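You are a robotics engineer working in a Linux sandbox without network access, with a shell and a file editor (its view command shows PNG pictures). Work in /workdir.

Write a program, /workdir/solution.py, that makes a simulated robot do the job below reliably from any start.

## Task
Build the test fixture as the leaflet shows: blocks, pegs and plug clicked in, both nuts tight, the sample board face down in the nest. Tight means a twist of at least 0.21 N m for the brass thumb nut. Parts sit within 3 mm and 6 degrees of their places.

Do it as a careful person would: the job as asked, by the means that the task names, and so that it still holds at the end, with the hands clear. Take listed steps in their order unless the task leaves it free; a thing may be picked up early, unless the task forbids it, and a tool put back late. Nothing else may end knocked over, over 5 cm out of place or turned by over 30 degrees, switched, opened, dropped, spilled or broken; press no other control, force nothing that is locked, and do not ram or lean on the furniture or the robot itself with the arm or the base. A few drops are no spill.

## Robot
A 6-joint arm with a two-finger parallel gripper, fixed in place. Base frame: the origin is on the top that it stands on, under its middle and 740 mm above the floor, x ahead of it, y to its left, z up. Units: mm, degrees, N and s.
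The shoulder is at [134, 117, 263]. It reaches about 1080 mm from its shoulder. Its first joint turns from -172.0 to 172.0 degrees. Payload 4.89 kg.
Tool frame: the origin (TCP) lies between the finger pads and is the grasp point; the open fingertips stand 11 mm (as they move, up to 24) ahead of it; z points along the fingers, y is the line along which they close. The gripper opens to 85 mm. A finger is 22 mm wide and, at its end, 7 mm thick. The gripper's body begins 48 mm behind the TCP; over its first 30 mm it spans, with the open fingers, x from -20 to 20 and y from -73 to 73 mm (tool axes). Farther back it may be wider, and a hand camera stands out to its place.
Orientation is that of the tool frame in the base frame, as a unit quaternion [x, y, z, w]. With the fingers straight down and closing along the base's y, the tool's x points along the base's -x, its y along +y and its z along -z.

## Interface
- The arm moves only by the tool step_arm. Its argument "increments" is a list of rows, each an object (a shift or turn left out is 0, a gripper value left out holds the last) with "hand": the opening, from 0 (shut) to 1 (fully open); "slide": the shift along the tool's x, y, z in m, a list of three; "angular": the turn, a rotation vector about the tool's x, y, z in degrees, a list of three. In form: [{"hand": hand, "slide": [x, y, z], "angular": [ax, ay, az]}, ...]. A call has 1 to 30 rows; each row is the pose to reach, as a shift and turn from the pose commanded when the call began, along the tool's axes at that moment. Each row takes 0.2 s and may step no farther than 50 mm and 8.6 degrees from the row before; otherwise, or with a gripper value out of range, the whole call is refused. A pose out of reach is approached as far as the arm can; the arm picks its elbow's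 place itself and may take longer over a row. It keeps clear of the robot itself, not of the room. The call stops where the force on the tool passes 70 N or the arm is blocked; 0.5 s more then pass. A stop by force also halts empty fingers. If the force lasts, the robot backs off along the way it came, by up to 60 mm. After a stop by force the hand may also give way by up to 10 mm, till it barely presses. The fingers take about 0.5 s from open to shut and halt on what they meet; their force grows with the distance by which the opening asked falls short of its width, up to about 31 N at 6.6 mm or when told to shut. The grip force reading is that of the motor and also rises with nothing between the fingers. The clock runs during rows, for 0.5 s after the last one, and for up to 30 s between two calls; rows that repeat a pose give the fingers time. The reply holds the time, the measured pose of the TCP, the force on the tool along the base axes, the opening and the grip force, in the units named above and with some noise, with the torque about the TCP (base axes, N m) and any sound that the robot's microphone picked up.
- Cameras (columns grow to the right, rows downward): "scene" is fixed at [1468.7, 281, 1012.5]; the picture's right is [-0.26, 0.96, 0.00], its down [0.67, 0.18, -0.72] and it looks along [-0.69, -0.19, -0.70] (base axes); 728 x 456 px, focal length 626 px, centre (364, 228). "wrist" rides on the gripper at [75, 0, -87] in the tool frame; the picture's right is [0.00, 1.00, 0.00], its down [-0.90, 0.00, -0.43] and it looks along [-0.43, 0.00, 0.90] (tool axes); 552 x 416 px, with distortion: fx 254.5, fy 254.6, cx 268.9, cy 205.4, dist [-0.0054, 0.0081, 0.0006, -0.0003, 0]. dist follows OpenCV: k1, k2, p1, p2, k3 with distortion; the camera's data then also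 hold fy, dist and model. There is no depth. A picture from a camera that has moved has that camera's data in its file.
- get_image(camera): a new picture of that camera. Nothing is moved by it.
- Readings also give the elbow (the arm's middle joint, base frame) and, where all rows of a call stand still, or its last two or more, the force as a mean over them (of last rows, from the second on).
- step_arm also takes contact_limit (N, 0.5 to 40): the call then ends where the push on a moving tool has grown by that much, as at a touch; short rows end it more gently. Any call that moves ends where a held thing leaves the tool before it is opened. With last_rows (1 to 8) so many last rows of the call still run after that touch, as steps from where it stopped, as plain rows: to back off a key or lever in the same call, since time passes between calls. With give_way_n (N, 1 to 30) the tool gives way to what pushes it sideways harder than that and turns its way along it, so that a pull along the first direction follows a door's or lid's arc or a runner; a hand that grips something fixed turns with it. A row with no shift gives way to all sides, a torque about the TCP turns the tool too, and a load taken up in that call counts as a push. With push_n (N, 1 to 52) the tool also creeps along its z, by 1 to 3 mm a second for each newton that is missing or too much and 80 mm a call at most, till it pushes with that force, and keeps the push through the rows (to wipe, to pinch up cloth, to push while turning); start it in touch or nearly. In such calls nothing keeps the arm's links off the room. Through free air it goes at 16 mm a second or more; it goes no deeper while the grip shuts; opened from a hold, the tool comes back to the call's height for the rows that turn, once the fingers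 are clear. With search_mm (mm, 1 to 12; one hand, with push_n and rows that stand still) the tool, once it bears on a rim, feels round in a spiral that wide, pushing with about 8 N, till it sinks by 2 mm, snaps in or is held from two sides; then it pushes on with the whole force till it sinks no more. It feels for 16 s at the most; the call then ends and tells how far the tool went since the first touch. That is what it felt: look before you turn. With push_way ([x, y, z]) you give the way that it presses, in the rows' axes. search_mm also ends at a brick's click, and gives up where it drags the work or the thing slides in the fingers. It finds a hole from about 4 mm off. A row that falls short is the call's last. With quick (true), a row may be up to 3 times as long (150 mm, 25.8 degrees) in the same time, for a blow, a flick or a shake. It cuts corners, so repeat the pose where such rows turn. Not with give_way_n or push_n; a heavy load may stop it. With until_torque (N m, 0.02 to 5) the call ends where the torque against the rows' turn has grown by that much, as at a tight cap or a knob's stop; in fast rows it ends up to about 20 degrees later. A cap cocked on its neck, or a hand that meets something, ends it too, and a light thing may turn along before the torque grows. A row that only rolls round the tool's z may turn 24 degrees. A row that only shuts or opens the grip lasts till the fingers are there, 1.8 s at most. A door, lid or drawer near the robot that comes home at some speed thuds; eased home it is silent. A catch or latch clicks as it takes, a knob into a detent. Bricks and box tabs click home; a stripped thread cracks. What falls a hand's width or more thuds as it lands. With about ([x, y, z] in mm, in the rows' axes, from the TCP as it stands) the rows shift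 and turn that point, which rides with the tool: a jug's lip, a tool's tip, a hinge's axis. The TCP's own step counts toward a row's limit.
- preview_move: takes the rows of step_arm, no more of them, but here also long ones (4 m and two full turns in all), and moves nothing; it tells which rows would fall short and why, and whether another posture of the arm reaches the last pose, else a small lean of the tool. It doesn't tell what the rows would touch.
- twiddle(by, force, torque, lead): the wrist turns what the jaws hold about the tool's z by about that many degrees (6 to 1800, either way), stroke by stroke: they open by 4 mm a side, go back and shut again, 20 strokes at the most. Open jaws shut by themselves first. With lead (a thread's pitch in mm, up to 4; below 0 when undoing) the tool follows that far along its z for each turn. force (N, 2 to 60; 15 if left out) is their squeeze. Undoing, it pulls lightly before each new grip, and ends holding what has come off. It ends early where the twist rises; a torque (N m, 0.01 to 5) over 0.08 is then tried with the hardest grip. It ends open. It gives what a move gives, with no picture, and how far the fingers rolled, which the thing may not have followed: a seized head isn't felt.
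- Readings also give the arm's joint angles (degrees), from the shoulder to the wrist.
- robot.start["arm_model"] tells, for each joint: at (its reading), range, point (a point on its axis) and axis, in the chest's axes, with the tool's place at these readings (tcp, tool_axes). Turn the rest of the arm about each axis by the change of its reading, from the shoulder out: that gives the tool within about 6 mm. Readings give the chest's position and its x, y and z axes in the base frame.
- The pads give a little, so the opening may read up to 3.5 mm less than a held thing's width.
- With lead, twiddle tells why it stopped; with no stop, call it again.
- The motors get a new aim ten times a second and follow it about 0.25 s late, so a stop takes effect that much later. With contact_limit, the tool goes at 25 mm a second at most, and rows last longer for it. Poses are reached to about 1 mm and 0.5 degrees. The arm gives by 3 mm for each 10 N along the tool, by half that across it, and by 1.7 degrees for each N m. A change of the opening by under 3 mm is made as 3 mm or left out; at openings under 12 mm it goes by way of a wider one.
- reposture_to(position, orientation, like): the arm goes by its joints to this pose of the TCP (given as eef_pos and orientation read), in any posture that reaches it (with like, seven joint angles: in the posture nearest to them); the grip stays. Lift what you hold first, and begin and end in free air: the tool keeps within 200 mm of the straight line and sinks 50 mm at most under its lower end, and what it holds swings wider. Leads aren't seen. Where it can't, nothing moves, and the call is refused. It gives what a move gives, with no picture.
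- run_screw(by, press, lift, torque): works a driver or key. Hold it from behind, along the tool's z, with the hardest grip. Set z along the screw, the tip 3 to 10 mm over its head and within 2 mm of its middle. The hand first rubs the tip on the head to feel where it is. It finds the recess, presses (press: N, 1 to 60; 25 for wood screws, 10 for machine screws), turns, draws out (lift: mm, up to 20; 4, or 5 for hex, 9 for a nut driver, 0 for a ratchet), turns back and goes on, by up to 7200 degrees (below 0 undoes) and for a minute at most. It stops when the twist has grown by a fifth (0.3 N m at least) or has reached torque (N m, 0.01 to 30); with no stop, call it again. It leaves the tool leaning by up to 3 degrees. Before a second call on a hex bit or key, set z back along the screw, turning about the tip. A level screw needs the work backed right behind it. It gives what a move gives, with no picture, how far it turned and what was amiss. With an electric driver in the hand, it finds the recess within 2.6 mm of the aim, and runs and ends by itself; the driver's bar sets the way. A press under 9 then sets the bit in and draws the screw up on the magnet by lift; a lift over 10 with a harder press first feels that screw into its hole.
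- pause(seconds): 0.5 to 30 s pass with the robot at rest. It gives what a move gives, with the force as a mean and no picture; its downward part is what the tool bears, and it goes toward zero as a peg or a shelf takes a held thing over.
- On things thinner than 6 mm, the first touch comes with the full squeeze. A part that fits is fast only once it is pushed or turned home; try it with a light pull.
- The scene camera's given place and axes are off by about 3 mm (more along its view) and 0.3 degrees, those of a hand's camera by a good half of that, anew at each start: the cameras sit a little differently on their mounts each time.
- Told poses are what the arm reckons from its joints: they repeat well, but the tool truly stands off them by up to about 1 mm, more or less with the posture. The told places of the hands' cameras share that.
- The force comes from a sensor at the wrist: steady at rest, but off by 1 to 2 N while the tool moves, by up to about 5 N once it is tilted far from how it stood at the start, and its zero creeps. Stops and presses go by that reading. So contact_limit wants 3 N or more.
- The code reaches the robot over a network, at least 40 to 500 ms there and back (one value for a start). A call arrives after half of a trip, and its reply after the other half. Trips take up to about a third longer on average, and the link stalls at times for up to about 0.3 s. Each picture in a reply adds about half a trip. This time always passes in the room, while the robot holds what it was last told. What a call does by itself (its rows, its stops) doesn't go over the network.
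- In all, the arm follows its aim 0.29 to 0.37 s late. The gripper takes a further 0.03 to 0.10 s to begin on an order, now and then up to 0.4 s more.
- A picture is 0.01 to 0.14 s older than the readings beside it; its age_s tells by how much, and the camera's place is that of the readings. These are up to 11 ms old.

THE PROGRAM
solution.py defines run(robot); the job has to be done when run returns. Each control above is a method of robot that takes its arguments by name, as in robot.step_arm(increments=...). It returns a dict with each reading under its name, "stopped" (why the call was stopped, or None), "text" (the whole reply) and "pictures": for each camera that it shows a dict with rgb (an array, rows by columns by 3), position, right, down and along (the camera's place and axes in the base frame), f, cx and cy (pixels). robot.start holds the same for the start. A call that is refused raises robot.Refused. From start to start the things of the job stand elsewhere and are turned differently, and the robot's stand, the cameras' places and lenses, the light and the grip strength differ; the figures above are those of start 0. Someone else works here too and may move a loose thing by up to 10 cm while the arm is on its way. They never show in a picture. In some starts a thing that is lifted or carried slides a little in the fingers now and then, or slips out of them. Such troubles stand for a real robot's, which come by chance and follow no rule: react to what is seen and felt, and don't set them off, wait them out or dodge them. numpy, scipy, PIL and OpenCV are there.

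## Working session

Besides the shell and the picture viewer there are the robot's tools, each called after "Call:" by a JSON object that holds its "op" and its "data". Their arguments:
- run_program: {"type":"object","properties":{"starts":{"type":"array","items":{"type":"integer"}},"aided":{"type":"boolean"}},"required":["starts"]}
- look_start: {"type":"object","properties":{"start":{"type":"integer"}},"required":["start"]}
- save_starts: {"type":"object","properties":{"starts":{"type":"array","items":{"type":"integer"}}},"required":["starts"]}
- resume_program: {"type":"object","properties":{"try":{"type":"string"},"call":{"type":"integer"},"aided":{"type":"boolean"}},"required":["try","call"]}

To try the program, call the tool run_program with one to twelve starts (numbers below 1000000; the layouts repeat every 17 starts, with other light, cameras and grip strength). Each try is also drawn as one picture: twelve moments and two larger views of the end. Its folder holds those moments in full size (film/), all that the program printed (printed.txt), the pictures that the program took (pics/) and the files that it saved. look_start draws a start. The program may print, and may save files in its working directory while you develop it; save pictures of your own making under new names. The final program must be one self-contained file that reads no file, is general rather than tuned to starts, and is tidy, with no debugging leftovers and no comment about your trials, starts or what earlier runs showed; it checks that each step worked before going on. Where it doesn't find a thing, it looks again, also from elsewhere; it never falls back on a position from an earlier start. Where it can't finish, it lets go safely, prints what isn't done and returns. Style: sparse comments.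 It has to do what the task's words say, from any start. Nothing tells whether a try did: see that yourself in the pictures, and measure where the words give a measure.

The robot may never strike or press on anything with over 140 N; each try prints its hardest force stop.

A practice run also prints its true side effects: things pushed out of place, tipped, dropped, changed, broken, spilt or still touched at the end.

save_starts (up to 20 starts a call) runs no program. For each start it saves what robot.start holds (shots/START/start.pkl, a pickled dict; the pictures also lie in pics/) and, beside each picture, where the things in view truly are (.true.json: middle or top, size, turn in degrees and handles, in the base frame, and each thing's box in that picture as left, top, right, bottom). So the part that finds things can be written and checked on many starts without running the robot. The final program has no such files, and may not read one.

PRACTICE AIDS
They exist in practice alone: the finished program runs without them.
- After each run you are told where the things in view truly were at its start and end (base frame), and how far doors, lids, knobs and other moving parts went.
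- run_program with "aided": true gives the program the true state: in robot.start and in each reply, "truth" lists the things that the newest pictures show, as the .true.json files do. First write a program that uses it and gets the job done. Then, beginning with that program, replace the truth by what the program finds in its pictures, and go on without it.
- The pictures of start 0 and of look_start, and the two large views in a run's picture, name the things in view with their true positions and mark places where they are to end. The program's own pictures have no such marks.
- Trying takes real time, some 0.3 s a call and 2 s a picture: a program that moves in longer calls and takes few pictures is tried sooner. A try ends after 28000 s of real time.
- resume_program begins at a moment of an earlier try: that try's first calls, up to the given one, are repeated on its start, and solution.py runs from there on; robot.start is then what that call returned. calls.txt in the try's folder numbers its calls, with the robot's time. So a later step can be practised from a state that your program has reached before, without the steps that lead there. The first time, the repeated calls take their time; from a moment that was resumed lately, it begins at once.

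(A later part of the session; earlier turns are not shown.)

```bash
cd /workdir && ls && wc -l src/*.py && cat mk.sh && cat src/a_geometry.py
```

```text
bases.pkl
cal0.npy
cases.pkl
cases2.pkl
dev.py
devlib.py
drops.py
ed.py
held.py
layouts.py
lg.sh
m1.py
m2.py
m3.py
mk.sh
mkcases.py
mock.py
pics
runs
sheet.py
shots
solution.py
src
start0
t1.py
t10.py
t11.py
t12.py
t13.py
t14.py
t15.py
t16.py
t17.py
t18.py
t2.py
t3.py
t4.py
t5.py
t6.py
t7.py
t8.py
t9.py
v
   331 src/a_geometry.py
   131 src/b_arm.py
   239 src/c_eye.py
    97 src/d_find.py
   126 src/d_pose.py
   223 src/e_bench.py
    51 src/ex1.py
    13 src/ex10.py
    64 src/ex11.py
    33 src/ex12.py
    15 src/ex13.py
    32 src/ex14.py
    25 src/ex15.py
    28 src/ex2.py
    37 src/ex3.py
    36 src/ex4.py
    29 src/ex5.py
    26 src/ex6.py
    23 src/ex7.py
    21 src/ex8.py
    37 src/ex9.py
   186 src/f_hand.py
   315 src/g_job.py
   159 src/lib0.py
    97 src/z_dev.py
  2374 total
#!/bin/sh
cd /workdir; cat src/[a-y]_*.py > solution.py; [ "$1" = final ] || cat src/z_dev.py >> solution.py; python -m pyflakes solution.py 2>/dev/null | grep -v redefinition; python -c "import ast;ast.parse(open('solution.py').read())"
"""Builds the test fixture: blocks, springs, nest plate, nuts, pegs, plug and sample board."""
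from contextlib import suppress
from functools import lru_cache
from itertools import product

import cv2
import numpy as np
from numpy.linalg import inv, norm
from scipy.optimize import least_squares
from scipy.spatial.transform import Rotation


class Trouble(Exception):
    """A step did not work out."""


class Lost(Trouble):
    """A part has left the fingers, or is not where it was."""


class Cramped(Trouble):
    """A part cannot be taken as it lies."""


# ---------------------------------------------------------------- poses (4 x 4, mm, degrees)

def shift(x=0.0, y=0.0, z=0.0):
    pose = np.eye(4)
    pose[:3, 3] = x, y, z
    return pose


def turn(axis, degrees):
    i, j = {'x': (1, 2), 'y': (2, 0), 'z': (0, 1)}[axis]
    c, s = np.cos(np.radians(degrees)), np.sin(np.radians(degrees))
    pose = np.eye(4)
    pose[i, i], pose[i, j], pose[j, i], pose[j, j] = c, -s, s, c
    return pose


def nudge(six):
    pose = shift(*six[:3])
    pose[:3, :3] = Rotation.from_rotvec(six[3:6], degrees=True).as_matrix()
    return pose


def between(a, b):
    step = inv(a) @ b
    return np.r_[step[:3, 3], Rotation.from_matrix(step[:3, :3]).as_rotvec(degrees=True)]


def flat(x, y, yaw, z=0.0):
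    return shift(x, y, z) @ turn('z', yaw)


def raised(pose, dz):
    return shift(z=dz) @ pose


def rotation(pose):
    return shift(*-pose[:3, 3]) @ pose


def apply(pose, points):
    return np.asarray(points, float) @ pose[:3, :3].T + pose[:3, 3]


def yaw_of(pose):
    return np.degrees(np.arctan2(pose[1, 0], pose[0, 0]))


def wrap(degrees, period=360):
    return (degrees + period / 2) % period - period / 2


def slant(a, b):
    """The angle between the ways that are up for a thing in two poses."""
    return np.degrees(np.arccos(np.clip(a[2, :3] @ b[2, :3], -1, 1)))


def apart(a, b):
    return norm(a[:2, 3] - b[:2, 3])


def straight(a, b, step, twist):
    move = between(a, b)
    n = int(np.ceil(max(norm(move[:3]) / step, norm(move[3:]) / twist, 1e-6)))
    return [a @ nudge(move * k / n) for k in range(1, n + 1)]


DOWN = turn('y', 180)


# ---------------------------------------------------------------- the arm and its hand

SHOULDER = np.array([60.0, 0.0, 263.0])
UPPER, FORE, SIDE, WRIST, TOOL = 425.0, 392.0, 134.0, 100.0, 242.0
JOINT_RANGE = np.array([[-165, -85, 6, -61, -160, -172], [165, 105, 157, 262, 160, 172]])
LENS = shift(75, 0, -87) @ turn('y', -25.5)


def forward(q):
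    """The tool's pose and the arm's corner points for the six joint angles."""
    waist = shift(*SHOULDER) @ turn('z', q[0])
    upper = waist @ turn('y', q[1])
    fore = upper @ shift(z=UPPER) @ turn('y', q[2])
    wrist = fore @ shift(0, SIDE, FORE) @ turn('y', -q[3])
    tool = wrist @ shift(x=WRIST) @ turn('x', 90 - q[4]) @ DOWN @ turn('z', q[5]) @ shift(z=TOOL)
    corners = [apply(upper, [0, SIDE, 0]), apply(fore, [0, SIDE, 0]), fore[:3, 3],
               apply(fore, [0, 0, FORE]), wrist[:3, 3], apply(wrist, [WRIST, 0, 0])]
    return tool, np.array(corners)


def inverse(pose, tucked=False):
    """The joint angles for a tool pose, elbow up; None where there are none.

    A tucked wrist points back at the robot, which lets the hand come nearer to the stand.
    """
    centre = apply(pose, [0, 0, -TOOL]) - SHOULDER
    radius = norm(centre[:2])
    if radius < SIDE + 5:
        return None
    waist = np.degrees(np.arctan2(centre[1], centre[0]) - np.arcsin(SIDE / radius))
    local = turn('z', -waist) @ pose
    z, side = local[:3, 2], -1 if tucked else 1
    swing = side * np.degrees(np.arccos(np.clip(z[1], -1, 1)))
    pitch = np.degrees(np.arctan2(-side * z[0], -side * z[2]))
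    roll = yaw_of(inv(turn('y', pitch) @ turn('x', 90 - swing) @ DOWN) @ local)
    x, _, h = apply(turn('z', -waist), centre) - WRIST * turn('y', pitch)[:3, 0]
    cosine = (x * x + h * h - UPPER ** 2 - FORE ** 2) / (2 * UPPER * FORE)
    if abs(cosine) > 1:
        return None
    elbow = np.arccos(cosine)
    lift = np.degrees(np.arctan2(x, h) - np.arctan2(FORE * np.sin(elbow), UPPER + FORE * cosine))
    elbow = np.degrees(elbow)
    return np.array([waist, lift, elbow, (lift + elbow - pitch + 76) % 360 - 76, swing, roll])


def in_range(q):
    return q is not None and (JOINT_RANGE[0] <= q).all() and (q <= JOINT_RANGE[1]).all() and abs(q[4]) > 20


def tip_ahead(opening):
    """How far the fingertips stand ahead of the TCP."""
    return np.sqrt(57.15 ** 2 - (opening / 2 - 5.5) ** 2) - 32.8


def finger_boxes(opening):
    """Each as two opposite corners in the tool frame; the two fingertips come first."""
    y, z = opening / 2, tip_ahead(opening)
    one = [((-11, y, z - 20), (11, y + 7.5, z)), ((-11, y, z - 38), (11, y + 15, z - 20)),
           ((-15, y + 4, z - 62), (15, y + 32, z - 38)), ((-20, 8, -92), (20, max(y + 32, 64), z - 62))]
    return [np.array(box) * (1, side, 1) for box in one for side in (1, -1)]


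def skin(box, spacing):
    low, high = np.min(box, axis=0), np.max(box, axis=0)
    axes = [np.linspace(a, b, int(np.ceil((b - a) / spacing)) + 1) for a, b in zip(low, high)]
    points = np.array(list(product(*axes)))
    return points[((points == low) | (points == high)).any(axis=1)]


def balls(points, radius):
    return np.c_[points, np.full(len(points), radius)]


@lru_cache(maxsize=None)
def hand_balls(opening):
    """The hand as balls (x, y, z, radius) whose radii include a safety margin."""
    fingers = finger_boxes(opening)
    boxes = [(box, 5, 0.0) for box in fingers[:2]] + [(box, 7, 1.0) for box in fingers[2:4]]
    boxes += [(box, 9, 2.5) for box in fingers[4:]]
    boxes += [(((-20, -30, -80), (20, 30, -48)), 10, 2.5), (((-50, -22, -122), (-30, 22, -78)), 10, 3.0),
              (((58, -22, -110), (90, 22, -74)), 10, 4.0)]
    axis = [(0, 0, z) for z in range(-260, -95, 15)]
    return np.vstack([balls(skin(box, gap), radius) for box, gap, radius in boxes] + [balls(axis, 46)])


def arm_balls(q):
    """The links; the last 18 balls are the wrist."""
    corners = forward(q)[1]
    return np.vstack([balls(np.linspace(*corners[k:k + 2], 9), radius) for k, radius in enumerate((62, 70, 58, 56, 54))])


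def housing_balls(waist):
    """The shoulder's housing, which stands out to the arm's left."""
    angle = np.radians(np.arange(0, 360, 30))
    cap = np.c_[42 * np.cos(angle), np.full(12, 185), 42 * np.sin(angle)]
    frame = shift(*SHOULDER) @ turn('z', waist)
    return np.vstack([balls(apply(frame, cap), 28), balls(apply(frame, [(0, y, 0) for y in range(0, 135, 22)]), 66)])


# ---------------------------------------------------------------- the kit

def prism(lx, ly, z0, z1, x=0.0, y=0.0, round_=False):
    return x, y, z0, z1, lx, ly, round_


def disc(diameter, z0, z1, x=0.0, y=0.0):
    return prism(diameter, diameter, z0, z1, x, y, True)


BASE_TOP, TRAY_TOP, PLATE_THICK, SPRING_HIGH, TONGUE = 34.0, 14.0, 10.0, 22.0, 8.0
NEST_X = -17.5
THREADED = ((-97.5, -50.0), (62.5, 50.0))
PLAIN = ((-97.5, 50.0), (62.5, -50.0))
SLOTS = {'red': (-46.5, 0, 8.5, 36.5), 'yellow': (-29.5, 0, 8.5, 36.5), 'blue': (-12.5, 0, 8.5, 36.5),
         'coupler': (10.5, -8, 12.6, 24.6), 'plug': (106.5, 0, 8.5, 24.5)}
SOCKETS = ((-30, 36), (-30, -36), (30, 19), (30, -36))
BLOCK = [prism(12, 44, 0, 14), prism(8, 36, -8, 0), prism(3, 38, 14, 26)]
SHAPES = {
    'stand': [prism(298, 376, 0, 113, 5, -35), disc(176, 0, 345, 60, 0)],
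    'column': [disc(60, 0, 1500, -90, -160)],
    'table': [prism(4000, 4000, -200, 0)],
    'base': [prism(250, 155, 0, BASE_TOP), prism(304, 26, 0, 8)]
            + [disc(8, BASE_TOP, 82, *at) for at in THREADED] + [disc(8, BASE_TOP, 75, *at) for at in PLAIN],
    'plate': [prism(190, 130, 0, 10), prism(14, 30, 10, 32, -50, 0), prism(14, 30, 10, 32, 50, -7),
              prism(6, 52, 10, 15, -40, 0)],
    'leaflet': [prism(426, 306, -8, 2, 0, 150)],
    'block tray': [prism(200, 70, 0, TRAY_TOP)],
    'spring tray': [prism(220, 100, 0, 13)],
    'rest': [prism(110, 42, 0, TRAY_TOP)],
    'red': BLOCK, 'yellow': BLOCK, 'blue': BLOCK,
    'coupler': [prism(20, 32, 0, 14), prism(12, 24, -8, 0), disc(16, 14, 17)],
    'plug': [prism(16, 34, 0, 31), prism(8, 24, -8, 0), prism(12, 30, 31, 34)],
    'peg': [prism(14, 14, 0, 13), prism(8, 8, -8, 0), prism(11, 11, 13, 16)],
    'spring': [disc(15, 0, SPRING_HIGH)],
    'nut': [disc(27.5, 5, 15), disc(15, 0, 5)],
    'board': [prism(51.3, 56, -2, 2, -16.35, 0), prism(32.7, 39, -2, 2, 25.65, 8.5),
              prism(25, 36, 2, 7, 26.5, 8.5), prism(12, 16, 2, 8.5, 3.7, -20.3)],
}
POCKETS = {
    'block tray': {name: (38 * k - 76, 0, 14) for k, name in enumerate(('blue', 'coupler', 'red', 'plug', 'yellow'))},
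    'spring tray': {**{f'spring {k + 1}': (40 * k - 85, 25, 8) for k in range(4)},
                    **{f'peg {k + 1}': (40 * k - 85, -25, 14) for k in range(4)},
                    'nut 1': (82.5, -25, 13), 'nut 2': (82.5, 25, 13)},
}
SUPPORTS = ('base', 'plate', 'block tray', 'spring tray', 'rest')
EASEL = shift(z=7) @ turn('x', 60)
FACE_DOWN = shift(z=6.4) @ turn('y', -5.2) @ turn('x', 181.6)


def kind_of(name):
    return name.rstrip(' 0123456789')


def part_points(kind, spacing=8):
    return np.vstack([skin(((x - lx / 2, y - ly / 2, z0), (x + lx / 2, y + ly / 2, z1)), spacing)
                      for x, y, z0, z1, lx, ly, _ in SHAPES[kind]])


def middle_of(kind):
    points = part_points(kind)
    return (points.min(axis=0) + points.max(axis=0)) / 2


def solids_of(things):
    """The prisms of things given as {name: pose}: their inverse poses, half sizes and corner radii."""
    rows = [(inv(pose @ shift(x, y, (z0 + z1) / 2)), (lx / 2, ly / 2, (z1 - z0) / 2), lx / 2 * round_)
            for name, pose in things.items() for x, y, z0, z1, lx, ly, round_ in SHAPES[kind_of(name)]]
    return [np.array(column) for column in zip(*rows)]


def distances(points, frames, half, corner):
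    """The signed distance of each point from each solid."""
    out = np.abs(points @ frames[:, :3, :3].transpose(0, 2, 1) + frames[:, None, :3, 3]) - half[:, None]
    side, top = out[..., :2] + corner[:, None, None], out[..., 2]
    side = norm(np.maximum(side, 0), axis=2) + np.minimum(side.max(axis=2), 0) - corner[:, None]
    return np.hypot(np.maximum(side, 0), np.maximum(top, 0)) + np.minimum(np.maximum(side, top), 0)


def least_gap(solids, spheres):
    """The least distance between the spheres and the solids, up to 40 mm."""
    middle = spheres[:, :3].mean(axis=0)
    reach = (norm(spheres[:, :3] - middle, axis=1) + spheres[:, 3]).max()
    near = distances(middle[None], *solids)[:, 0] < reach + 40
    if not near.any():
        return 40.0
    return min(40.0, (distances(spheres[:, :3], *(column[near] for column in solids)) - spheres[:, 3]).min())


class Room:
    """Where the things are, and how near the arm comes to them."""

    def __init__(self):
        self.at = {name: np.eye(4) for name in ('stand', 'column', 'table')}

    def solids(self, without=()):
        return solids_of({name: pose for name, pose in self.at.items() if name not in without})

    def floors(self, point):
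        """The heights of the level tops at or next to a point."""
        return [0.0] + [self.at[name][2, 3] + SHAPES[name][0][3] for name in SUPPORTS
                        if name in self.at and not self.off([name], 12)(point)]

    def off(self, names, margin=0):
        """A test for points that do not lie over the named things."""
        def test(points):
            free = True
            for name in names:
                if name in self.at:
                    x, y, _, _, lx, ly, _ = SHAPES[kind_of(name)][0]
                    local = apply(inv(self.at[name]), points)
                    free &= (np.abs(local[..., :2] - (x, y)) > (lx / 2 + margin, ly / 2 + margin)).any(axis=-1)
            return free & np.ones(points.shape[:-1], bool)
        return test

    def clearance(self, poses, opening, load=None, without=(), tucked=False):
        """The least gap of hand, load and arm over the tool poses; very negative if one is out of reach."""
        joints = [inverse(pose, tucked) for pose in poses]
        if not all(in_range(q) for q in joints):
            return -1000.0
        for_hand, for_arm = self.solids(without), self.solids((*without, 'stand'))
        hand = hand_balls(round(opening))
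        if load is not None:
            hand = np.vstack([hand, load])
        least = 40.0
        for pose, q in zip(poses, joints):
            placed = np.c_[apply(pose, hand[:, :3]), hand[:, 3]]
            arm = arm_balls(q)
            body = np.vstack([housing_balls(q[0]), arm[:-18]])
            own = norm(placed[::4, None, :3] - body[:, :3], axis=2) - placed[::4, 3:] - body[:, 3]
            least = min(least, least_gap(for_hand, placed), least_gap(for_arm, arm[1:]), own.min() + (-9 if tucked else 14))
            if least < -10:
                break
        return least


def shoulder_gap(leaflet, waists=range(-170, 171, 5)):
    """How near the shoulder's housing comes to the leaflet at these angles of the first joint."""
    return least_gap(solids_of({'leaflet': leaflet}), np.vstack([housing_balls(waist) for waist in waists]))
```

```bash
cd /workdir && cat src/b_arm.py src/c_eye.py
```

```text
# ---------------------------------------------------------------- moving

class Arm:
    def __init__(self, robot, room):
        self.robot, self.room = robot, room
        self.load, self.tucked = None, False
        self.take(robot.start)
        self.aim = self.pose

    def take(self, reply):
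        self.reply = reply
        self.pose = shift(*reply['eef_pos'])
        self.pose[:3, :3] = Rotation.from_quat(reply['orientation']).as_matrix()
        self.opening = reply['opening']
        self.force, self.torque = np.array(reply['wrist_force']), np.array(reply['torque'])

    def heard(self, word):
        return any(word in line for line in self.reply['text'].split('\n') if 'heard' in line)

    def call(self, poses, opening=None, **options):
        """One call through the tool poses; returns why it stopped, or None."""
        rows = [{'slide': (move[:3] / 1000).tolist(), 'angular': move[3:].tolist()}
                for move in (between(self.aim, pose) for pose in poses)]
        if opening is not None:
            for row, width in zip(rows, np.broadcast_to(opening, len(rows))):
                row['hand'] = float(np.clip(width / 85, 0, 1))
        before = self.opening
        self.take(self.robot.step_arm(increments=rows, **options))
        text, stopped = self.reply['text'], self.reply['stopped']
        off = between(poses[-1], self.pose)
        if not stopped and 'out of reach' in text:
            stopped = 'out of reach'
        astray = norm(off[:3]) > 4 or norm(off[3:]) > 2
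        self.aim = self.pose if stopped or astray or 'commanded pose' in text or 'push_n' in options else poses[-1]
        if self.load is not None and opening is None and (self.opening < before - 4 or 'left' in (stopped or '')):
            raise Lost('it left the fingers')
        if stopped and 'passed its limit' in stopped:
            raise Trouble('the hand ran into something')
        return stopped

    def follow(self, poses, opening=None, **options):
        for k in range(0, len(poses), 28):
            stopped = self.call(poses[k:k + 28], opening, **options)
            if stopped:
                return stopped
        return None

    def line(self, goal, step=20, twist=6, rest=0, **options):
        return self.follow(straight(self.aim, goal, step, twist) + [goal] * rest, **options)

    def settle(self, goal, **options):
        """Goes straight to the goal and takes out what is left of the error."""
        if self.line(goal, step=12, rest=1, **options):
            raise Trouble('something is in the way')
        for _ in range(3):
            off = between(goal, self.pose)
            if np.abs(self.pose[:3, 3] - goal[:3, 3]).max() < 0.62 and np.abs(off[3:]).max() < 0.45:
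                break
            self.aim = self.pose
            self.line(goal, rest=1)

    def set_opening(self, opening):
        self.call([self.aim], opening)

    def grasp(self, width):
        """Shuts the fingers gently; True if they then hold something of this width."""
        self.call([self.aim] * 3, [width + 3, max(width - 0.5, 12.5), 0])
        return -4 < self.opening - width < 2.5

    def route(self, goal, opening):
        """Tool poses to the goal through free air: up, across by the joints, and down."""
        def clear(poses):
            return self.room.clearance(poses, opening, self.load, tucked=self.tucked)

        start, best, found = self.aim, -99, None
        need = min(2, clear([start]) - 1, clear([goal]) - 1)
        for lift, bow in product((0, 25, 50, 90, 140, 200, 280), (0, 40)):
            level = min(start[2, 3], goal[2, 3]) + lift
            first, last = (raised(end, max(0, level - end[2, 3])) for end in (start, goal))
            q0, q1 = inverse(first, self.tucked), inverse(last, self.tucked)
            if q0 is None or q1 is None:
                continue
            up, across, down = straight(start, first, 25, 8), self.sweep(q0, q1, bow), straight(last, goal, 25, 8)
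            gap = clear(across) if min(pose[2, 3] for pose in across) > level - lift * 0.6 - 12 else -99
            if gap >= need and gap - lift / 100 > best and clear(up + down) >= need:
                best, found = gap - lift / 100, up + [first] * (len(up) > 1) + across + [last] * (len(down) > 1) + down
                if gap >= 14:
                    break
        return found

    @staticmethod
    def sweep(q0, q1, bow):
        count = int(np.abs(q1 - q0).max() / 7) + 2
        while True:
            way = [raised(forward(q0 + t * (q1 - q0))[0], bow * np.sin(np.pi * t)) for t in np.linspace(0, 1, count)]
            steps = np.array([between(a, b) for a, b in zip(way, way[1:])])
            if norm(steps[:, :3], axis=1).max() <= 34 and norm(steps[:, 3:], axis=1).max() <= 7.5:
                return way[1:]
            count += 1 + count // 5

    def travel(self, goal, opening=None, tucked=False):
        if tucked != self.tucked:
            self.turn_wrist_over(opening)
        way = self.route(goal, max(self.opening, opening or 0))
        if way is None:
            raise Trouble('no free way')
        stopped = self.follow(way + [goal], opening)
        if stopped:
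            raise Trouble(stopped)

    def turn_wrist_over(self, opening):
        """Changes between the outward and the tucked wrist, high over the bench."""
        now = inverse(self.aim, self.tucked)
        before = np.array([now[0], 5, 100, 15, np.copysign(24, now[4]), now[5] / 2])
        after = before * (1, 1, 1, 1, -1, 1)
        self.travel(forward(before)[0], opening, self.tucked)
        goal, width = forward(after)[0], self.opening
        self.take(self.robot.reposture_to(position=goal[:3, 3].tolist(), like=np.insert(after, 2, 0).tolist(),
                                          orientation=Rotation.from_matrix(goal[:3, :3]).as_quat().tolist()))
        self.aim, self.tucked = self.pose, self.reply['joint angles'][5] < 0
        if self.load is not None and self.opening < width - 4:
            raise Lost('it left the fingers')

    def effort(self, *poses, tucked=False):
        """The joint travel through the poses in degrees, endless at or near full stretch; the first may be tucked."""
        joints = [inverse(self.aim, self.tucked), inverse(poses[0], tucked)] + [inverse(pose) for pose in poses[1:]]
        if not all(in_range(q) and q[2] > 24 for q in joints[1:]):
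            return np.inf
        return sum(np.abs(b - a).max() for a, b in zip(joints, joints[1:]) if a is not None)


# ---------------------------------------------------------------- seeing

# hue from, hue to, saturation from, saturation to, least brightness (the table has 1)
COLOURS = {
    'base': (84, 128, 0.1, 1, 0.3), 'pink': (305, 358, 0.08, 0.6, 0.4), 'face': (42, 84, 0.06, 0.6, 0.55),
    'red': (352, 380, 0.33, 1, 0.3), 'yellow': (36, 64, 0.33, 1, 0.5), 'blue': (200, 245, 0.2, 1, 0.2),
    'orange': (16, 38, 0.25, 1, 0.5), 'plug': (250, 295, 0.15, 1, 0.2), 'spring': (116, 175, 0.1, 1, 0.15),
    'nut': (30, 66, 0.1, 1, 0.15),
}


def tint_of(images):
    """The colour in which a camera shows the grey table."""
    pixels = np.vstack([image.reshape(-1, 3)[::7] for image in images]).astype(np.float32)
    pixels = pixels[(pixels.min(axis=1) > 75) & (pixels.max(axis=1) < 245)]
    chroma = pixels / pixels.mean(axis=1, keepdims=True)
    cast = np.median(chroma, axis=0)
    for _ in range(3):
        grey = norm(chroma - cast, axis=1) < 0.08
        cast = np.median(chroma[grey], axis=0)
    return cast * np.median(pixels[grey])


class View:
    """One picture with its camera."""

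    def __init__(self, picture, tool=None, opening=0.0):
        self.rgb, self.tool = picture['rgb'], tool
        u, _, vt = np.linalg.svd(np.array([picture['right'], picture['down'], picture['along']]).T)
        self.told = shift(*picture['position'])
        self.told[:3, :3] = u @ vt
        self.focal = np.array([picture['f'], picture.get('fy', picture['f'])])
        self.centre = np.array([picture['cx'], picture['cy']])
        self.dist = picture.get('dist', [0] * 5)
        self.smooth = cv2.GaussianBlur(self.rgb.astype(np.float32), (0, 0), 0.6)
        self.correct(np.zeros(6))
        self.balance(tint_of([self.rgb]) if tool is None else np.full(3, 160.0))
        self.free = np.zeros(self.rgb.shape[:2], np.uint8)
        self.free[4:-4, 4:-4] = 1
        if tool is not None:
            for box in finger_boxes(opening) + [((-20, -40, -75), (20, 40, -48))]:
                corners = np.array(list(product(*zip(*box))))
                self.hide(apply(tool, np.maximum(corners, (-99, -99, -80))))

    def correct(self, six):
        self.pose = self.told @ nudge(six)

    def balance(self, tint):
        self.hsv = cv2.cvtColor((self.smooth / tint).astype(np.float32), cv2.COLOR_RGB2HSV)
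        self.tint, self.fields = tint, {}

    def hide(self, points):
        hull = cv2.convexHull(np.round(self.project(points)).astype(np.int32))
        cv2.fillConvexPoly(self.free, hull, 0)
        cv2.polylines(self.free, [hull], True, 0, 5)

    def project(self, points):
        local = (np.asarray(points, float) - self.pose[:3, 3]) @ self.pose[:3, :3]
        x, y = np.moveaxis(local[..., :2] / np.maximum(local[..., 2:], 1.0), -1, 0)
        k1, k2, p1, p2, k3 = self.dist
        r2 = np.minimum(x * x + y * y, 4)
        gain = 1 + r2 * (k1 + r2 * (k2 + r2 * k3))
        return np.stack([x * gain + 2 * p1 * x * y + p2 * (r2 + 2 * x * x),
                         y * gain + p1 * (r2 + 2 * y * y) + 2 * p2 * x * y], axis=-1) * self.focal + self.centre

    @staticmethod
    def pick(image, pixels, mode=cv2.INTER_LINEAR):
        pixels = np.clip(np.atleast_3d(pixels.T).T if pixels.ndim == 2 else pixels, -9, 9999).astype(np.float32)
        return cv2.remap(image, pixels, None, mode)

    def shows(self, pixels):
        u, v = np.moveaxis(np.clip(np.round(pixels), 0, np.array(self.free.shape[::-1]) - 1).astype(int), -1, 0)
        return self.free[v, u] > 0

    def field(self, colour):
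        if colour not in self.fields:
            hue, saturation, value = np.moveaxis(self.hsv, -1, 0)
            if colour == 'dark':
                mask = np.clip((0.88 - value) / 0.16, 0, 1) * ((saturation < 0.25) | (value < 0.4))
            elif colour == 'black':
                mask = np.clip((0.62 - value) / 0.15, 0, 1) * ((saturation < 0.2) | (value < 0.3))
            elif colour in ('white', 'grey'):
                around = cv2.cvtColor((cv2.medianBlur(self.rgb, 75) / self.tint).astype(np.float32), cv2.COLOR_RGB2HSV)
                brighter, tinted = value / (around[..., 2] + 0.01), around[..., 1] > 0.1
                if colour == 'white':
                    mask = np.where(tinted, value > 0.8, np.clip((brighter - 1.05) / 0.1, 0, 1))
                else:
                    mask = (value > 0.55) * np.where(tinted, 1, 0.5 + np.clip(np.abs(brighter - 1) / 0.2, 0, 0.5))
                mask = mask * (saturation < np.maximum(0.09, around[..., 1] / 2))
            else:
                h0, h1, s0, s1, v0 = COLOURS[colour]
                mask = ((hue - h0) % 360 <= h1 - h0) & (saturation >= s0) & (saturation <= s1) & (value >= v0)
            self.fields[colour] = mask.astype(np.float32)
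        return self.fields[colour]

    def votes(self, colour):
        """1 where the colour is, -1 where it is not, 0 where the view is hidden."""
        if (colour,) not in self.fields:
            self.fields[colour, ] = cv2.GaussianBlur((2 * self.field(colour) - 1) * self.free, (0, 0), 1.0)
        return self.fields[colour, ]

    def blot_out(self, things):
        """Hides the known things that stand on the table, trays, base and plate."""
        for name, pose in things.items():
            kind = kind_of(name)
            for x, y, z0, z1, lx, ly, round_ in SHAPES[kind][kind in ('base', 'plate'):] * (kind in (*LOOKS, 'base', 'leaflet')):
                rim = ring(lx, 0, 0, x, y)[:, :3] if round_ else oblong(lx, ly, 0, 0, x, y)[:, :3]
                points = apply(pose, np.vstack([rim + (0, 0, z) for z in (z0, z1)]))
                points = points[apply(inv(self.pose), points)[:, 2] > 20]
                if len(points):
                    self.hide(points)
        self.balance(self.tint)

    def share(self, colour, points):
        """The share of those points in sight that have the colour, and the share that are in sight."""
        pixels = self.project(points)
        seen = self.shows(pixels)
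        if not seen.any():
            return 0.0, 0.0
        return self.pick(self.field(colour), pixels[seen][None]).mean(), seen.mean()

    def edges(self, model, reach):
        """For outline points (place, tangent, wall): the nearest edges, their normals and which are usable."""
        place, tangent, wall = model[:, :3], model[:, 3:6], model[:, 6:9]
        pixels = self.project(place)
        along = self.project(place + 0.5 * tangent) - pixels
        along /= norm(along, axis=1, keepdims=True) + 1e-9
        across = along[:, ::-1] * (-1, 1)
        offsets = np.arange(-reach - 1, reach + 1.01, 0.25)
        line = pixels[:, None] + offsets[:, None] * across[:, None]
        profile = sum(self.pick(self.smooth, line + k * along[:, None], cv2.INTER_CUBIC) for k in (-1, 0, 1)) / 3
        slope, offsets = norm(profile[:, 6:] - profile[:, :-6], axis=2), offsets[3:-3]
        inner = slope[:, 1:-1]
        peaks = inner * (inner >= slope[:, :-2]) * (inner > slope[:, 2:])
        k = 1 + np.argmax(peaks * np.exp(-0.5 * (offsets[1:-1] / reach) ** 2), axis=1)
        rows = np.arange(len(k))
        a, b, c = slope[rows, k - 1], slope[rows, k], slope[rows, k + 1]
        found = offsets[k] + 0.25 * np.clip(0.5 * (a - c) / np.minimum(a - 2 * b + c, -1e-6), -1, 1)
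        facing = (np.cross(wall, tangent) * (self.pose[:3, 3] - place)).sum(axis=1) > 0
        width = np.abs(((self.project(place + wall) - pixels) * across).sum(axis=1))
        usable = self.shows(pixels) & ~(facing & (width > 0.6) & (width < 3.5))
        return pixels + found[:, None] * across, across, usable, usable & (peaks.max(axis=1) > 8)


def outline(corners, z, wall, spacing=4.0):
    """Points on a level polygon, anticlockwise round solids and clockwise round holes."""
    rows = []
    for a, b in zip(np.array(corners, float), np.roll(corners, -1, axis=0)):
        length = norm(b - a)
        for t in np.linspace(1.5, length - 1.5, max(3, int(length / spacing))) / length:
            rows.append([*(a + t * (b - a)), z, *((b - a) / length), 0, 0, 0, -wall])
    return np.array(rows)


def oblong(lx, ly, z, wall, x=0.0, y=0.0, hole=False, spacing=4.0):
    corners = np.array([(-1, -1), (1, -1), (1, 1), (-1, 1)]) * (lx / 2, ly / 2) + (x, y)
    return outline(corners[::-1] if hole else corners, z, wall, spacing)


def ring(diameter, z, wall, x=0.0, y=0.0, hole=False, count=20):
    angle = np.arange(count) * 2 * np.pi / count
    c, s, way, one = np.cos(angle), np.sin(angle), -1 if hole else 1, np.ones(count)
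    return np.c_[x + c * diameter / 2, y + s * diameter / 2, z * one, -s * way, c * way, 0 * one,
                 0 * one, 0 * one, -wall * one]


def posed(pose, model):
    return np.c_[apply(pose, model[:, :3]), model[:, 3:6] @ pose[:3, :3].T, model[:, 6:9] @ pose[:3, :3].T]


def fit(views, build, count, reaches=(6, 3, 2, 2), stiffness=0.03):
    """Fits the parameters of build(x), an outline, to the views; also gives the share of it that matches."""
    x = np.zeros(count)
    for reach in reaches:
        model = build(x)
        found = [view.edges(model, reach) for view in views]

        def misses(x):
            place = build(x)[:, :3]
            return np.concatenate([((view.project(place[good]) - pixels[good]) * across[good]).sum(axis=1)
                                   for view, (pixels, across, _, good) in zip(views, found)])

        x = least_squares(lambda x: np.r_[misses(x), stiffness * x], x, loss='cauchy', f_scale=0.2 * reach,
                          max_nfev=25).x
    usable = sum(entry[2].sum() for entry in found)
    return x, (np.abs(misses(x)) < 0.7).sum() / max(usable, 12)


def fit_flat(views, model, pose, **options):
    """Refines a pose by sliding and turning it on a level."""
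    def moved(x):
        return flat(*(pose[:2, 3] + x[:2]), x[2]) @ shift(*-pose[:2, 3]) @ pose

    x, quality = fit(views, lambda x: posed(moved(x), model), 3, **options)
    return moved(x), quality


def top_view(views, colour, frame, size, z, cell):
    """A map of the colour on a level: 1 where it is, -1 where it is not, 0 where no view shows the place."""
    x, y = np.meshgrid(*(np.arange(-(half // cell), half // cell + 1) * cell for half in np.array(size) / 2))
    points = apply(frame, np.stack([x, y, 0 * x], axis=-1))
    points[..., 2] = z
    result, steepest = np.zeros(x.shape, np.float32), np.zeros(x.shape)
    for view in views:
        pixels, ray = view.project(points), view.pose[:3, 3] - points
        steep = ray[..., 2] / norm(ray, axis=-1) ** 2 * view.shows(pixels)
        result = np.where(steep > steepest, 2 * view.pick(view.field(colour), pixels) - 1, result)
        steepest = np.maximum(steepest, steep)
    return result


def match(views, pattern, frame, size, yaws, cell=2.0, allowed=None):
    """The best place of a pattern in an area round the frame, and its score from -1 to 1.

    A pattern lists (colour, height, weight, lx, ly, x, y): oblongs that should or should not have a colour.
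    """
    half = int(max(np.hypot(abs(x) + lx / 2, abs(y) + ly / 2) for *_, lx, ly, x, y in pattern) / cell) + 2
    gx, gy = np.meshgrid(*[np.arange(-half, half + 1) * cell] * 2)
    stamps = {}
    for colour, z, weight, lx, ly, x, y in pattern:
        stamp = stamps.setdefault((colour, z), np.zeros(gx.shape, np.float32))
        stamp[(np.abs(gx - x) <= lx / 2) & (np.abs(gy - y) <= ly / 2)] = weight
    total = sum(np.abs(stamp).sum() for stamp in stamps.values())
    padded = np.array(size) + 2 * half * cell
    maps = {key: top_view(views, key[0], frame, padded, key[1], cell) for key in stamps}
    best, place = -2.0, None
    for yaw in yaws:
        spin = cv2.getRotationMatrix2D((half, half), -float(yaw), 1)
        score = sum(cv2.matchTemplate(maps[key], cv2.warpAffine(stamp, spin, stamp.shape), cv2.TM_CCORR)
                    for key, stamp in stamps.items()) / total
        x, y = np.meshgrid(*((np.arange(n) - n // 2) * cell for n in score.shape[::-1]))
        if allowed is not None:
            score[~allowed(apply(frame, np.stack([x, y, 0 * x], axis=-1)))] = -1
        k = np.unravel_index(np.argmax(score), score.shape)
        if score[k] > best:
            best, place = score[k], frame @ flat(x[k], y[k], yaw)
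    return flat(*place[:2, 3], yaw_of(place)), best
```

```bash
cd /workdir && cat src/d_find.py src/d_pose.py
```

```text
# ---------------------------------------------------------------- finding the things

def patch(colour, z, lx, ly, border=12):
    return [(colour, z, -1, lx + 2 * border, ly + 2 * border, 0, 0), (colour, z, 1, lx, ly, 0, 0)]


def board_pattern(face_up, z):
    side = 1 if face_up else -1
    colour = 'face' if face_up else 'dark'
    pattern = [(colour, z, -1, 104, 76, 0, 0), (colour, z, 1.5, 51, 56, -16.3, 0), (colour, z, 1.5, 33, 39, 25.6, 8.5 * side)]
    if face_up:
        pattern += [('face', z, 0, 27, 38, 26.5, 8.5), ('dark', z + 4, 2, 25, 36, 26.5, 8.5),
                    ('dark', z + 4, -2, 14, 24, 26.5, 8.5), ('dark', z + 4, 2, 12, 16, 3.7, -20.3)]
    return pattern


BOARD_CORNERS = [(-42, -28), (9.3, -28), (9.3, -11), (42, -11), (42, 28), (-42, 28)]
PATTERNS = {
    'board': board_pattern(True, TRAY_TOP + 4),
    'base': patch('base', BASE_TOP, 250, 155),
    'spring tray': patch('pink', 13, 220, 100),
    'block tray': patch('pink', TRAY_TOP, 200, 70),
    'plate': patch('dark', PLATE_THICK, 190, 130) + [('dark', PLATE_THICK, 0, 130, 66, 0, 0),
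                                                     ('orange', 26, 12, 12, 28, 50, -7)],
}
OUTLINES = {
    'board': outline(BOARD_CORNERS, 2, 4, 3),
    'back': outline([(-41.4, 27.4), (39.2, 27.4), (39.2, -9.4), (9.3, -9.4), (9.3, -27.4), (-41.4, -27.4)], -2, -4, 3),
    'base': np.vstack([oblong(250, 155, BASE_TOP, 12, spacing=12)]
                      + [oblong(lx, ly, BASE_TOP, 0, x, y, True, 3) for x, y, lx, ly in SLOTS.values()]),
    'spring tray': oblong(220, 100, 13, 13),
    'block tray': oblong(200, 70, TRAY_TOP, TRAY_TOP),
    'leaflet': oblong(420, 300, 0, 0, 0, 150, spacing=10),
    'plate': np.vstack([oblong(190, 130, PLATE_THICK, PLATE_THICK, spacing=6),
                        oblong(45.7, 56.6, PLATE_THICK, PLATE_THICK, -11.45, 0, True)]
                       + [oblong(8.6, 8.6, PLATE_THICK, 0, x, y, True) for x, y in SOCKETS]
                       + [ring(9.3, PLATE_THICK, 0, x, y, True, 10) for x in (-80, 80) for y in (-50, 50)]),
}
LEAST_SCORE = {'spring tray': 0.3, 'block tray': 0.3, 'plate': 0.6, 'board': 0.55}

# a part's colour, and the radius and heights of a core that shows it
CORES = {'red': ('red', 3, 4, 12), 'yellow': ('yellow', 3, 4, 12), 'blue': ('blue', 3, 4, 12),
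         'coupler': ('orange', 4, 15, 17), 'plug': ('plug', 5, 12, 30), 'spring': ('spring', 4, 10, 20),
         'peg': ('white', 3, 8, 14), 'nut': ('nut', 8, 8, 14)}


def core(name):
    _, radius, low, high = CORES[kind_of(name)]
    return np.vstack([ring(2 * radius, z, 0, count=8)[:, :3] for z in np.linspace(low, high, 3)])


def find_base(views, frame, size):
    """The base's pose; its slots tell which end is which."""
    pose, score = match(views, PATTERNS['base'], frame, size, range(0, 180, 3), 3.0)
    slots = [(x, y + dy, BASE_TOP) for x, y, _, _ in SLOTS.values() for dy in (-8, -4, 0, 4, 8)]

    def shade(candidate):
        total = 0
        for view in views:
            pixels = view.project(apply(candidate, slots))
            total += np.where(view.shows(pixels), view.pick(view.hsv[..., 2], pixels[None])[0], 1).sum()
        return total

    fitted = [fit_flat(views, OUTLINES['base'], pose @ turn('z', a))[0] for a in (0, 180)]
    return min(fitted, key=shade), score


def calibrate(views, base):
    """The base's pose and the hand camera's error on its mount, from views of the base all round."""
    def build(x):
        for view in views:
            view.correct(x[3:])
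        return posed(base @ flat(*x[:3]), OUTLINES['base'])

    x, quality = fit(views, build, 9, reaches=(7, 4, 2, 2), stiffness=0.3)
    return base @ flat(*x[:3]), x[3:], quality


def find_leaflet(views, base):
    """Looks behind the base for an outline that is brighter inside than outside."""
    rim = oblong(420, 300, 0, 0, 0, 150, spacing=36)
    outward = np.cross(rim[:, 3:6], (0, 0, 1))
    best = np.array([0.0, 220.0, 0.0])
    for span, counts, reach in (((200, 150, 40), (21, 25, 21), 9), ((24, 14, 6), (9, 9, 9), 4)):
        tries = best + np.array(list(product(*(np.linspace(-s, s, n) for s, n in zip(span, counts)))))
        poses = np.array([base @ flat(*at) for at in tries]) @ EASEL
        score = 0
        for view in views:
            inner, outer = (view.project((rim[:, :3] + side * reach * outward) @ poses[:, :3, :3].transpose(0, 2, 1)
                                         + poses[:, None, :3, 3]) for side in (-1, 1))
            bright = view.hsv[..., 2] * (1 - view.hsv[..., 1])
            step = np.clip(view.pick(bright, inner) - np.maximum(view.pick(bright, outer), 0.95), -0.1, 0.15)
            score = score + (step * view.shows(inner) * view.shows(outer)).sum(axis=1)
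        best = tries[np.argmax(score)]
    return fit_flat(views, OUTLINES['leaflet'], poses[np.argmax(score)], reaches=(4, 3, 2))


# ---------------------------------------------------------------- a part's pose from its colours

# the colour of each prism in a part's shape; the row of pins has none, one sees through it
LOOKS = {'red': ('red', 'black', None), 'yellow': ('yellow', 'black', None), 'blue': ('blue', 'black', None),
         'coupler': ('grey', 'black', 'orange'), 'plug': ('plug', 'black', 'plug'), 'peg': ('white',) * 3,
         'spring': ('spring',), 'nut': ('nut', 'nut'), 'board': ('face', 'face', 'any', 'black'),
         'plate': ('dark', 'white', 'orange', 'dark')}
DIRECTIONS = skin(((-3, -3, -3), (3, 3, 3)), 1) / norm(skin(((-3, -3, -3), (3, 3, 3)), 1), axis=1, keepdims=True)


@lru_cache(maxsize=None)
def patches(kind):
    """Small patches of a part's surface: places, normals times area, colours, and the directions they show from."""
    spacing = {'plate': 9, 'board': 4.5}.get(kind, 2.8)
    places, normals, colours = [], [], []
    for (x, y, z0, z1, lx, ly, round_), colour in zip(SHAPES[kind], LOOKS[kind]):
        size = np.array([lx, ly, z1 - z0])
        for axis, side in product(range(3) if colour not in (None, 'any') else (), (-1, 1)):
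            ticks = [(np.arange(n) + 0.5) * 2 / n - 1 for n in np.ceil(size / spacing)]
            ticks[axis] = [side]
            unit = np.array(list(product(*ticks)), float)
            normal = np.eye(3)[[axis] * len(unit)] * side * np.prod(size) / size[axis] / len(unit)
            if round_:
                shrink = (np.abs(unit[:, :2]).max(axis=1) + 1e-9) / (norm(unit[:, :2], axis=1) + 1e-9)
                unit[:, :2] *= shrink[:, None]
                normal = (normal if axis == 2 else unit * (1, 1, 0) * norm(normal[0])) * shrink[:, None] ** 2
            places.append(unit * size / 2 + (x, y, (z0 + z1) / 2))
            normals.append(normal)
            colours += ['dark' if colour == 'face' and (axis, side) == (2, -1) else colour] * len(unit)
    places = np.vstack(places)
    solids = [column[[colour is not None for colour in LOOKS[kind]]] for column in solids_of({kind: np.eye(4)})]
    rays = DIRECTIONS[:, None] * np.geomspace(1, 30, 10)[:, None]
    shown = [distances((places[:, None] + ray).reshape(-1, 3), *solids).min(axis=0).reshape(len(places), -1).min(axis=1) > -0.1
             for ray in rays]
    return places, np.vstack(normals), np.array(colours), np.array(shown)


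def agreement(views, kind, poses):
    """For each pose: the picture area where the part's colours are right less that where they are wrong, and the sum."""
    places, normals, colours, shown = patches(kind)
    right, whole = np.zeros(len(poses)), np.zeros(len(poses))
    turned = poses[:, :3, :3].transpose(0, 2, 1)
    for view in views:
        eye = (turned @ (view.pose[:3, 3] - poses[:, :3, 3])[..., None])[..., 0]
        facing = np.maximum(eye @ normals.T - (places * normals).sum(axis=1), 0)
        area = facing * shown[np.argmax(eye @ DIRECTIONS.T, axis=1)] * view.focal.prod()
        area /= ((eye ** 2).sum(axis=1)[:, None] - 2 * eye @ places.T + (places ** 2).sum(axis=1)) ** 1.5
        pixels = view.project(places @ turned + poses[:, None, :3, 3])
        for colour in set(colours):
            these = colours == colour
            vote = view.pick(view.votes(colour), pixels[:, these])
            if colour == 'white':
                # only faces that look up are brighter than the table
                area[:, these] *= np.clip(poses[:, 2, :3] @ normals[these].T / norm(normals[these], axis=1) * 2, 0.05, 1)
            right += (area[:, these] * vote).sum(axis=1)
        whole += (area * view.shows(pixels)).sum(axis=1)
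    return right, whole


def climb(views, kind, poses, spread, rounds=12, brood=30, axes=np.eye(3)):
    """Improves each pose by random steps about the part's middle; `spread` (mm, degrees) is along the axes."""
    random, middle = np.random.default_rng(0), middle_of(kind)
    for scale in np.geomspace(1, 0.06, rounds):
        steps = random.normal(size=(len(poses), brood, 6)) * spread * scale
        steps[:, 0] = 0
        steps[:, 1::3, :3] *= 0.2
        steps[:, 2::3, 3:] *= 0.2
        slides, spins = (steps.reshape(-1, 2, 3) @ axes.T).transpose(1, 0, 2)
        tries = np.repeat(poses, brood, axis=0)
        centres = tries[:, :3, :3] @ middle + tries[:, :3, 3] + slides
        tries[:, :3, :3] = Rotation.from_rotvec(spins, degrees=True).as_matrix() @ tries[:, :3, :3]
        tries[:, :3, 3] = centres - tries[:, :3, :3] @ middle
        right, whole = agreement(views, kind, tries)
        best = np.arange(len(poses)) * brood + right.reshape(-1, brood).argmax(axis=1)
        poses = tries[best]
    order = np.argsort(-right[best])
    return poses[order], right[best][order], (right / np.maximum(whole, 30))[best][order]


def stances(kind):
    """The ways a part can rest on a level top, upright first, with its middle over the origin."""
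    ways = [np.eye(4), turn('y', 90), turn('y', -90), turn('x', 90), turn('x', -90), turn('x', 180)]
    ways = {'plate': ways[:1], 'board': [ways[0], FACE_DOWN], 'spring': ways[:2], 'nut': [ways[0], ways[1], ways[5]],
            'peg': [ways[0], ways[1], ways[5]]}.get(kind, ways)
    return [shift(*-apply(way, middle_of(kind))[:2], -apply(way, part_points(kind))[:, 2].min()) @ way for way in ways]


def pose_near(views, kind, point, floors, seats=()):
    """The pose of a part whose middle is near the point, and how well it agrees, from -1 to 1.

    It is likely to rest on one of the floors or to sit in one of the seats, but may lean on something.
    """
    def search(poses, spread):
        poses = poses[np.argsort(-agreement(views, kind, poses)[0])[:150]]
        for count, scale, rounds, brood in ((150, 1, 5, 8), (24, 0.6, 8, 14), (4, 0.3, 10, 30)):
            poses, score, quality = climb(views, kind, poses[:count], np.array(spread) * scale, rounds, brood)
        return poses, score[0], quality[0]

    resting = [flat(*point[:2], yaw, floor) @ way for floor in floors for way in stances(kind) for yaw in range(0, 360, 15)]
    resting, score, quality = search(np.array(resting + list(seats)), (5, 5, 0, 0, 0, 10))
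    spins = np.array([nudge(np.r_[0, 0, 0, spin]) for spin in Rotation.random(500, random_state=0).as_rotvec(degrees=True)])
    leaning = search(np.r_[resting, shift(*point) @ spins @ shift(*-middle_of(kind))], (4, 4, 4, 15, 15, 15))
    return (resting[0], quality) if score > 0.93 * leaning[1] else (leaning[0][0], leaning[2])


def likely_spots(views, kind, around, size):
    """Points where the views agree on a part's telling colour, best first."""
    colour, radius = CORES[kind][:2]
    x, y = np.meshgrid(*[np.arange(-size, size + 1, 3.0)] * 2)
    grid = np.array([np.stack([x + around[0], y + around[1], 0 * x + z], axis=-1) for z in range(6, 90, 7)])
    score, count = np.zeros(grid.shape[:3]), np.zeros(grid.shape[:3])
    for view in views:
        scale = view.focal[0] / view.pose[2, 3]
        blurred = cv2.GaussianBlur(view.field(colour) * view.free, (0, 0), radius * scale)
        for k, level in enumerate(grid):
            pixels = view.project(level)
            score[k] += view.pick(blurred, pixels)
            count[k] += view.shows(pixels)
    score = score / (count + 1) - grid[..., 2] / 2000
    for _ in range(3):
        k = np.unravel_index(np.argmax(score), score.shape)
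        if score[k] > 0.1:
            yield grid[k]
            score[norm(grid[..., :2] - grid[k][:2], axis=-1) < 25] = 0
```

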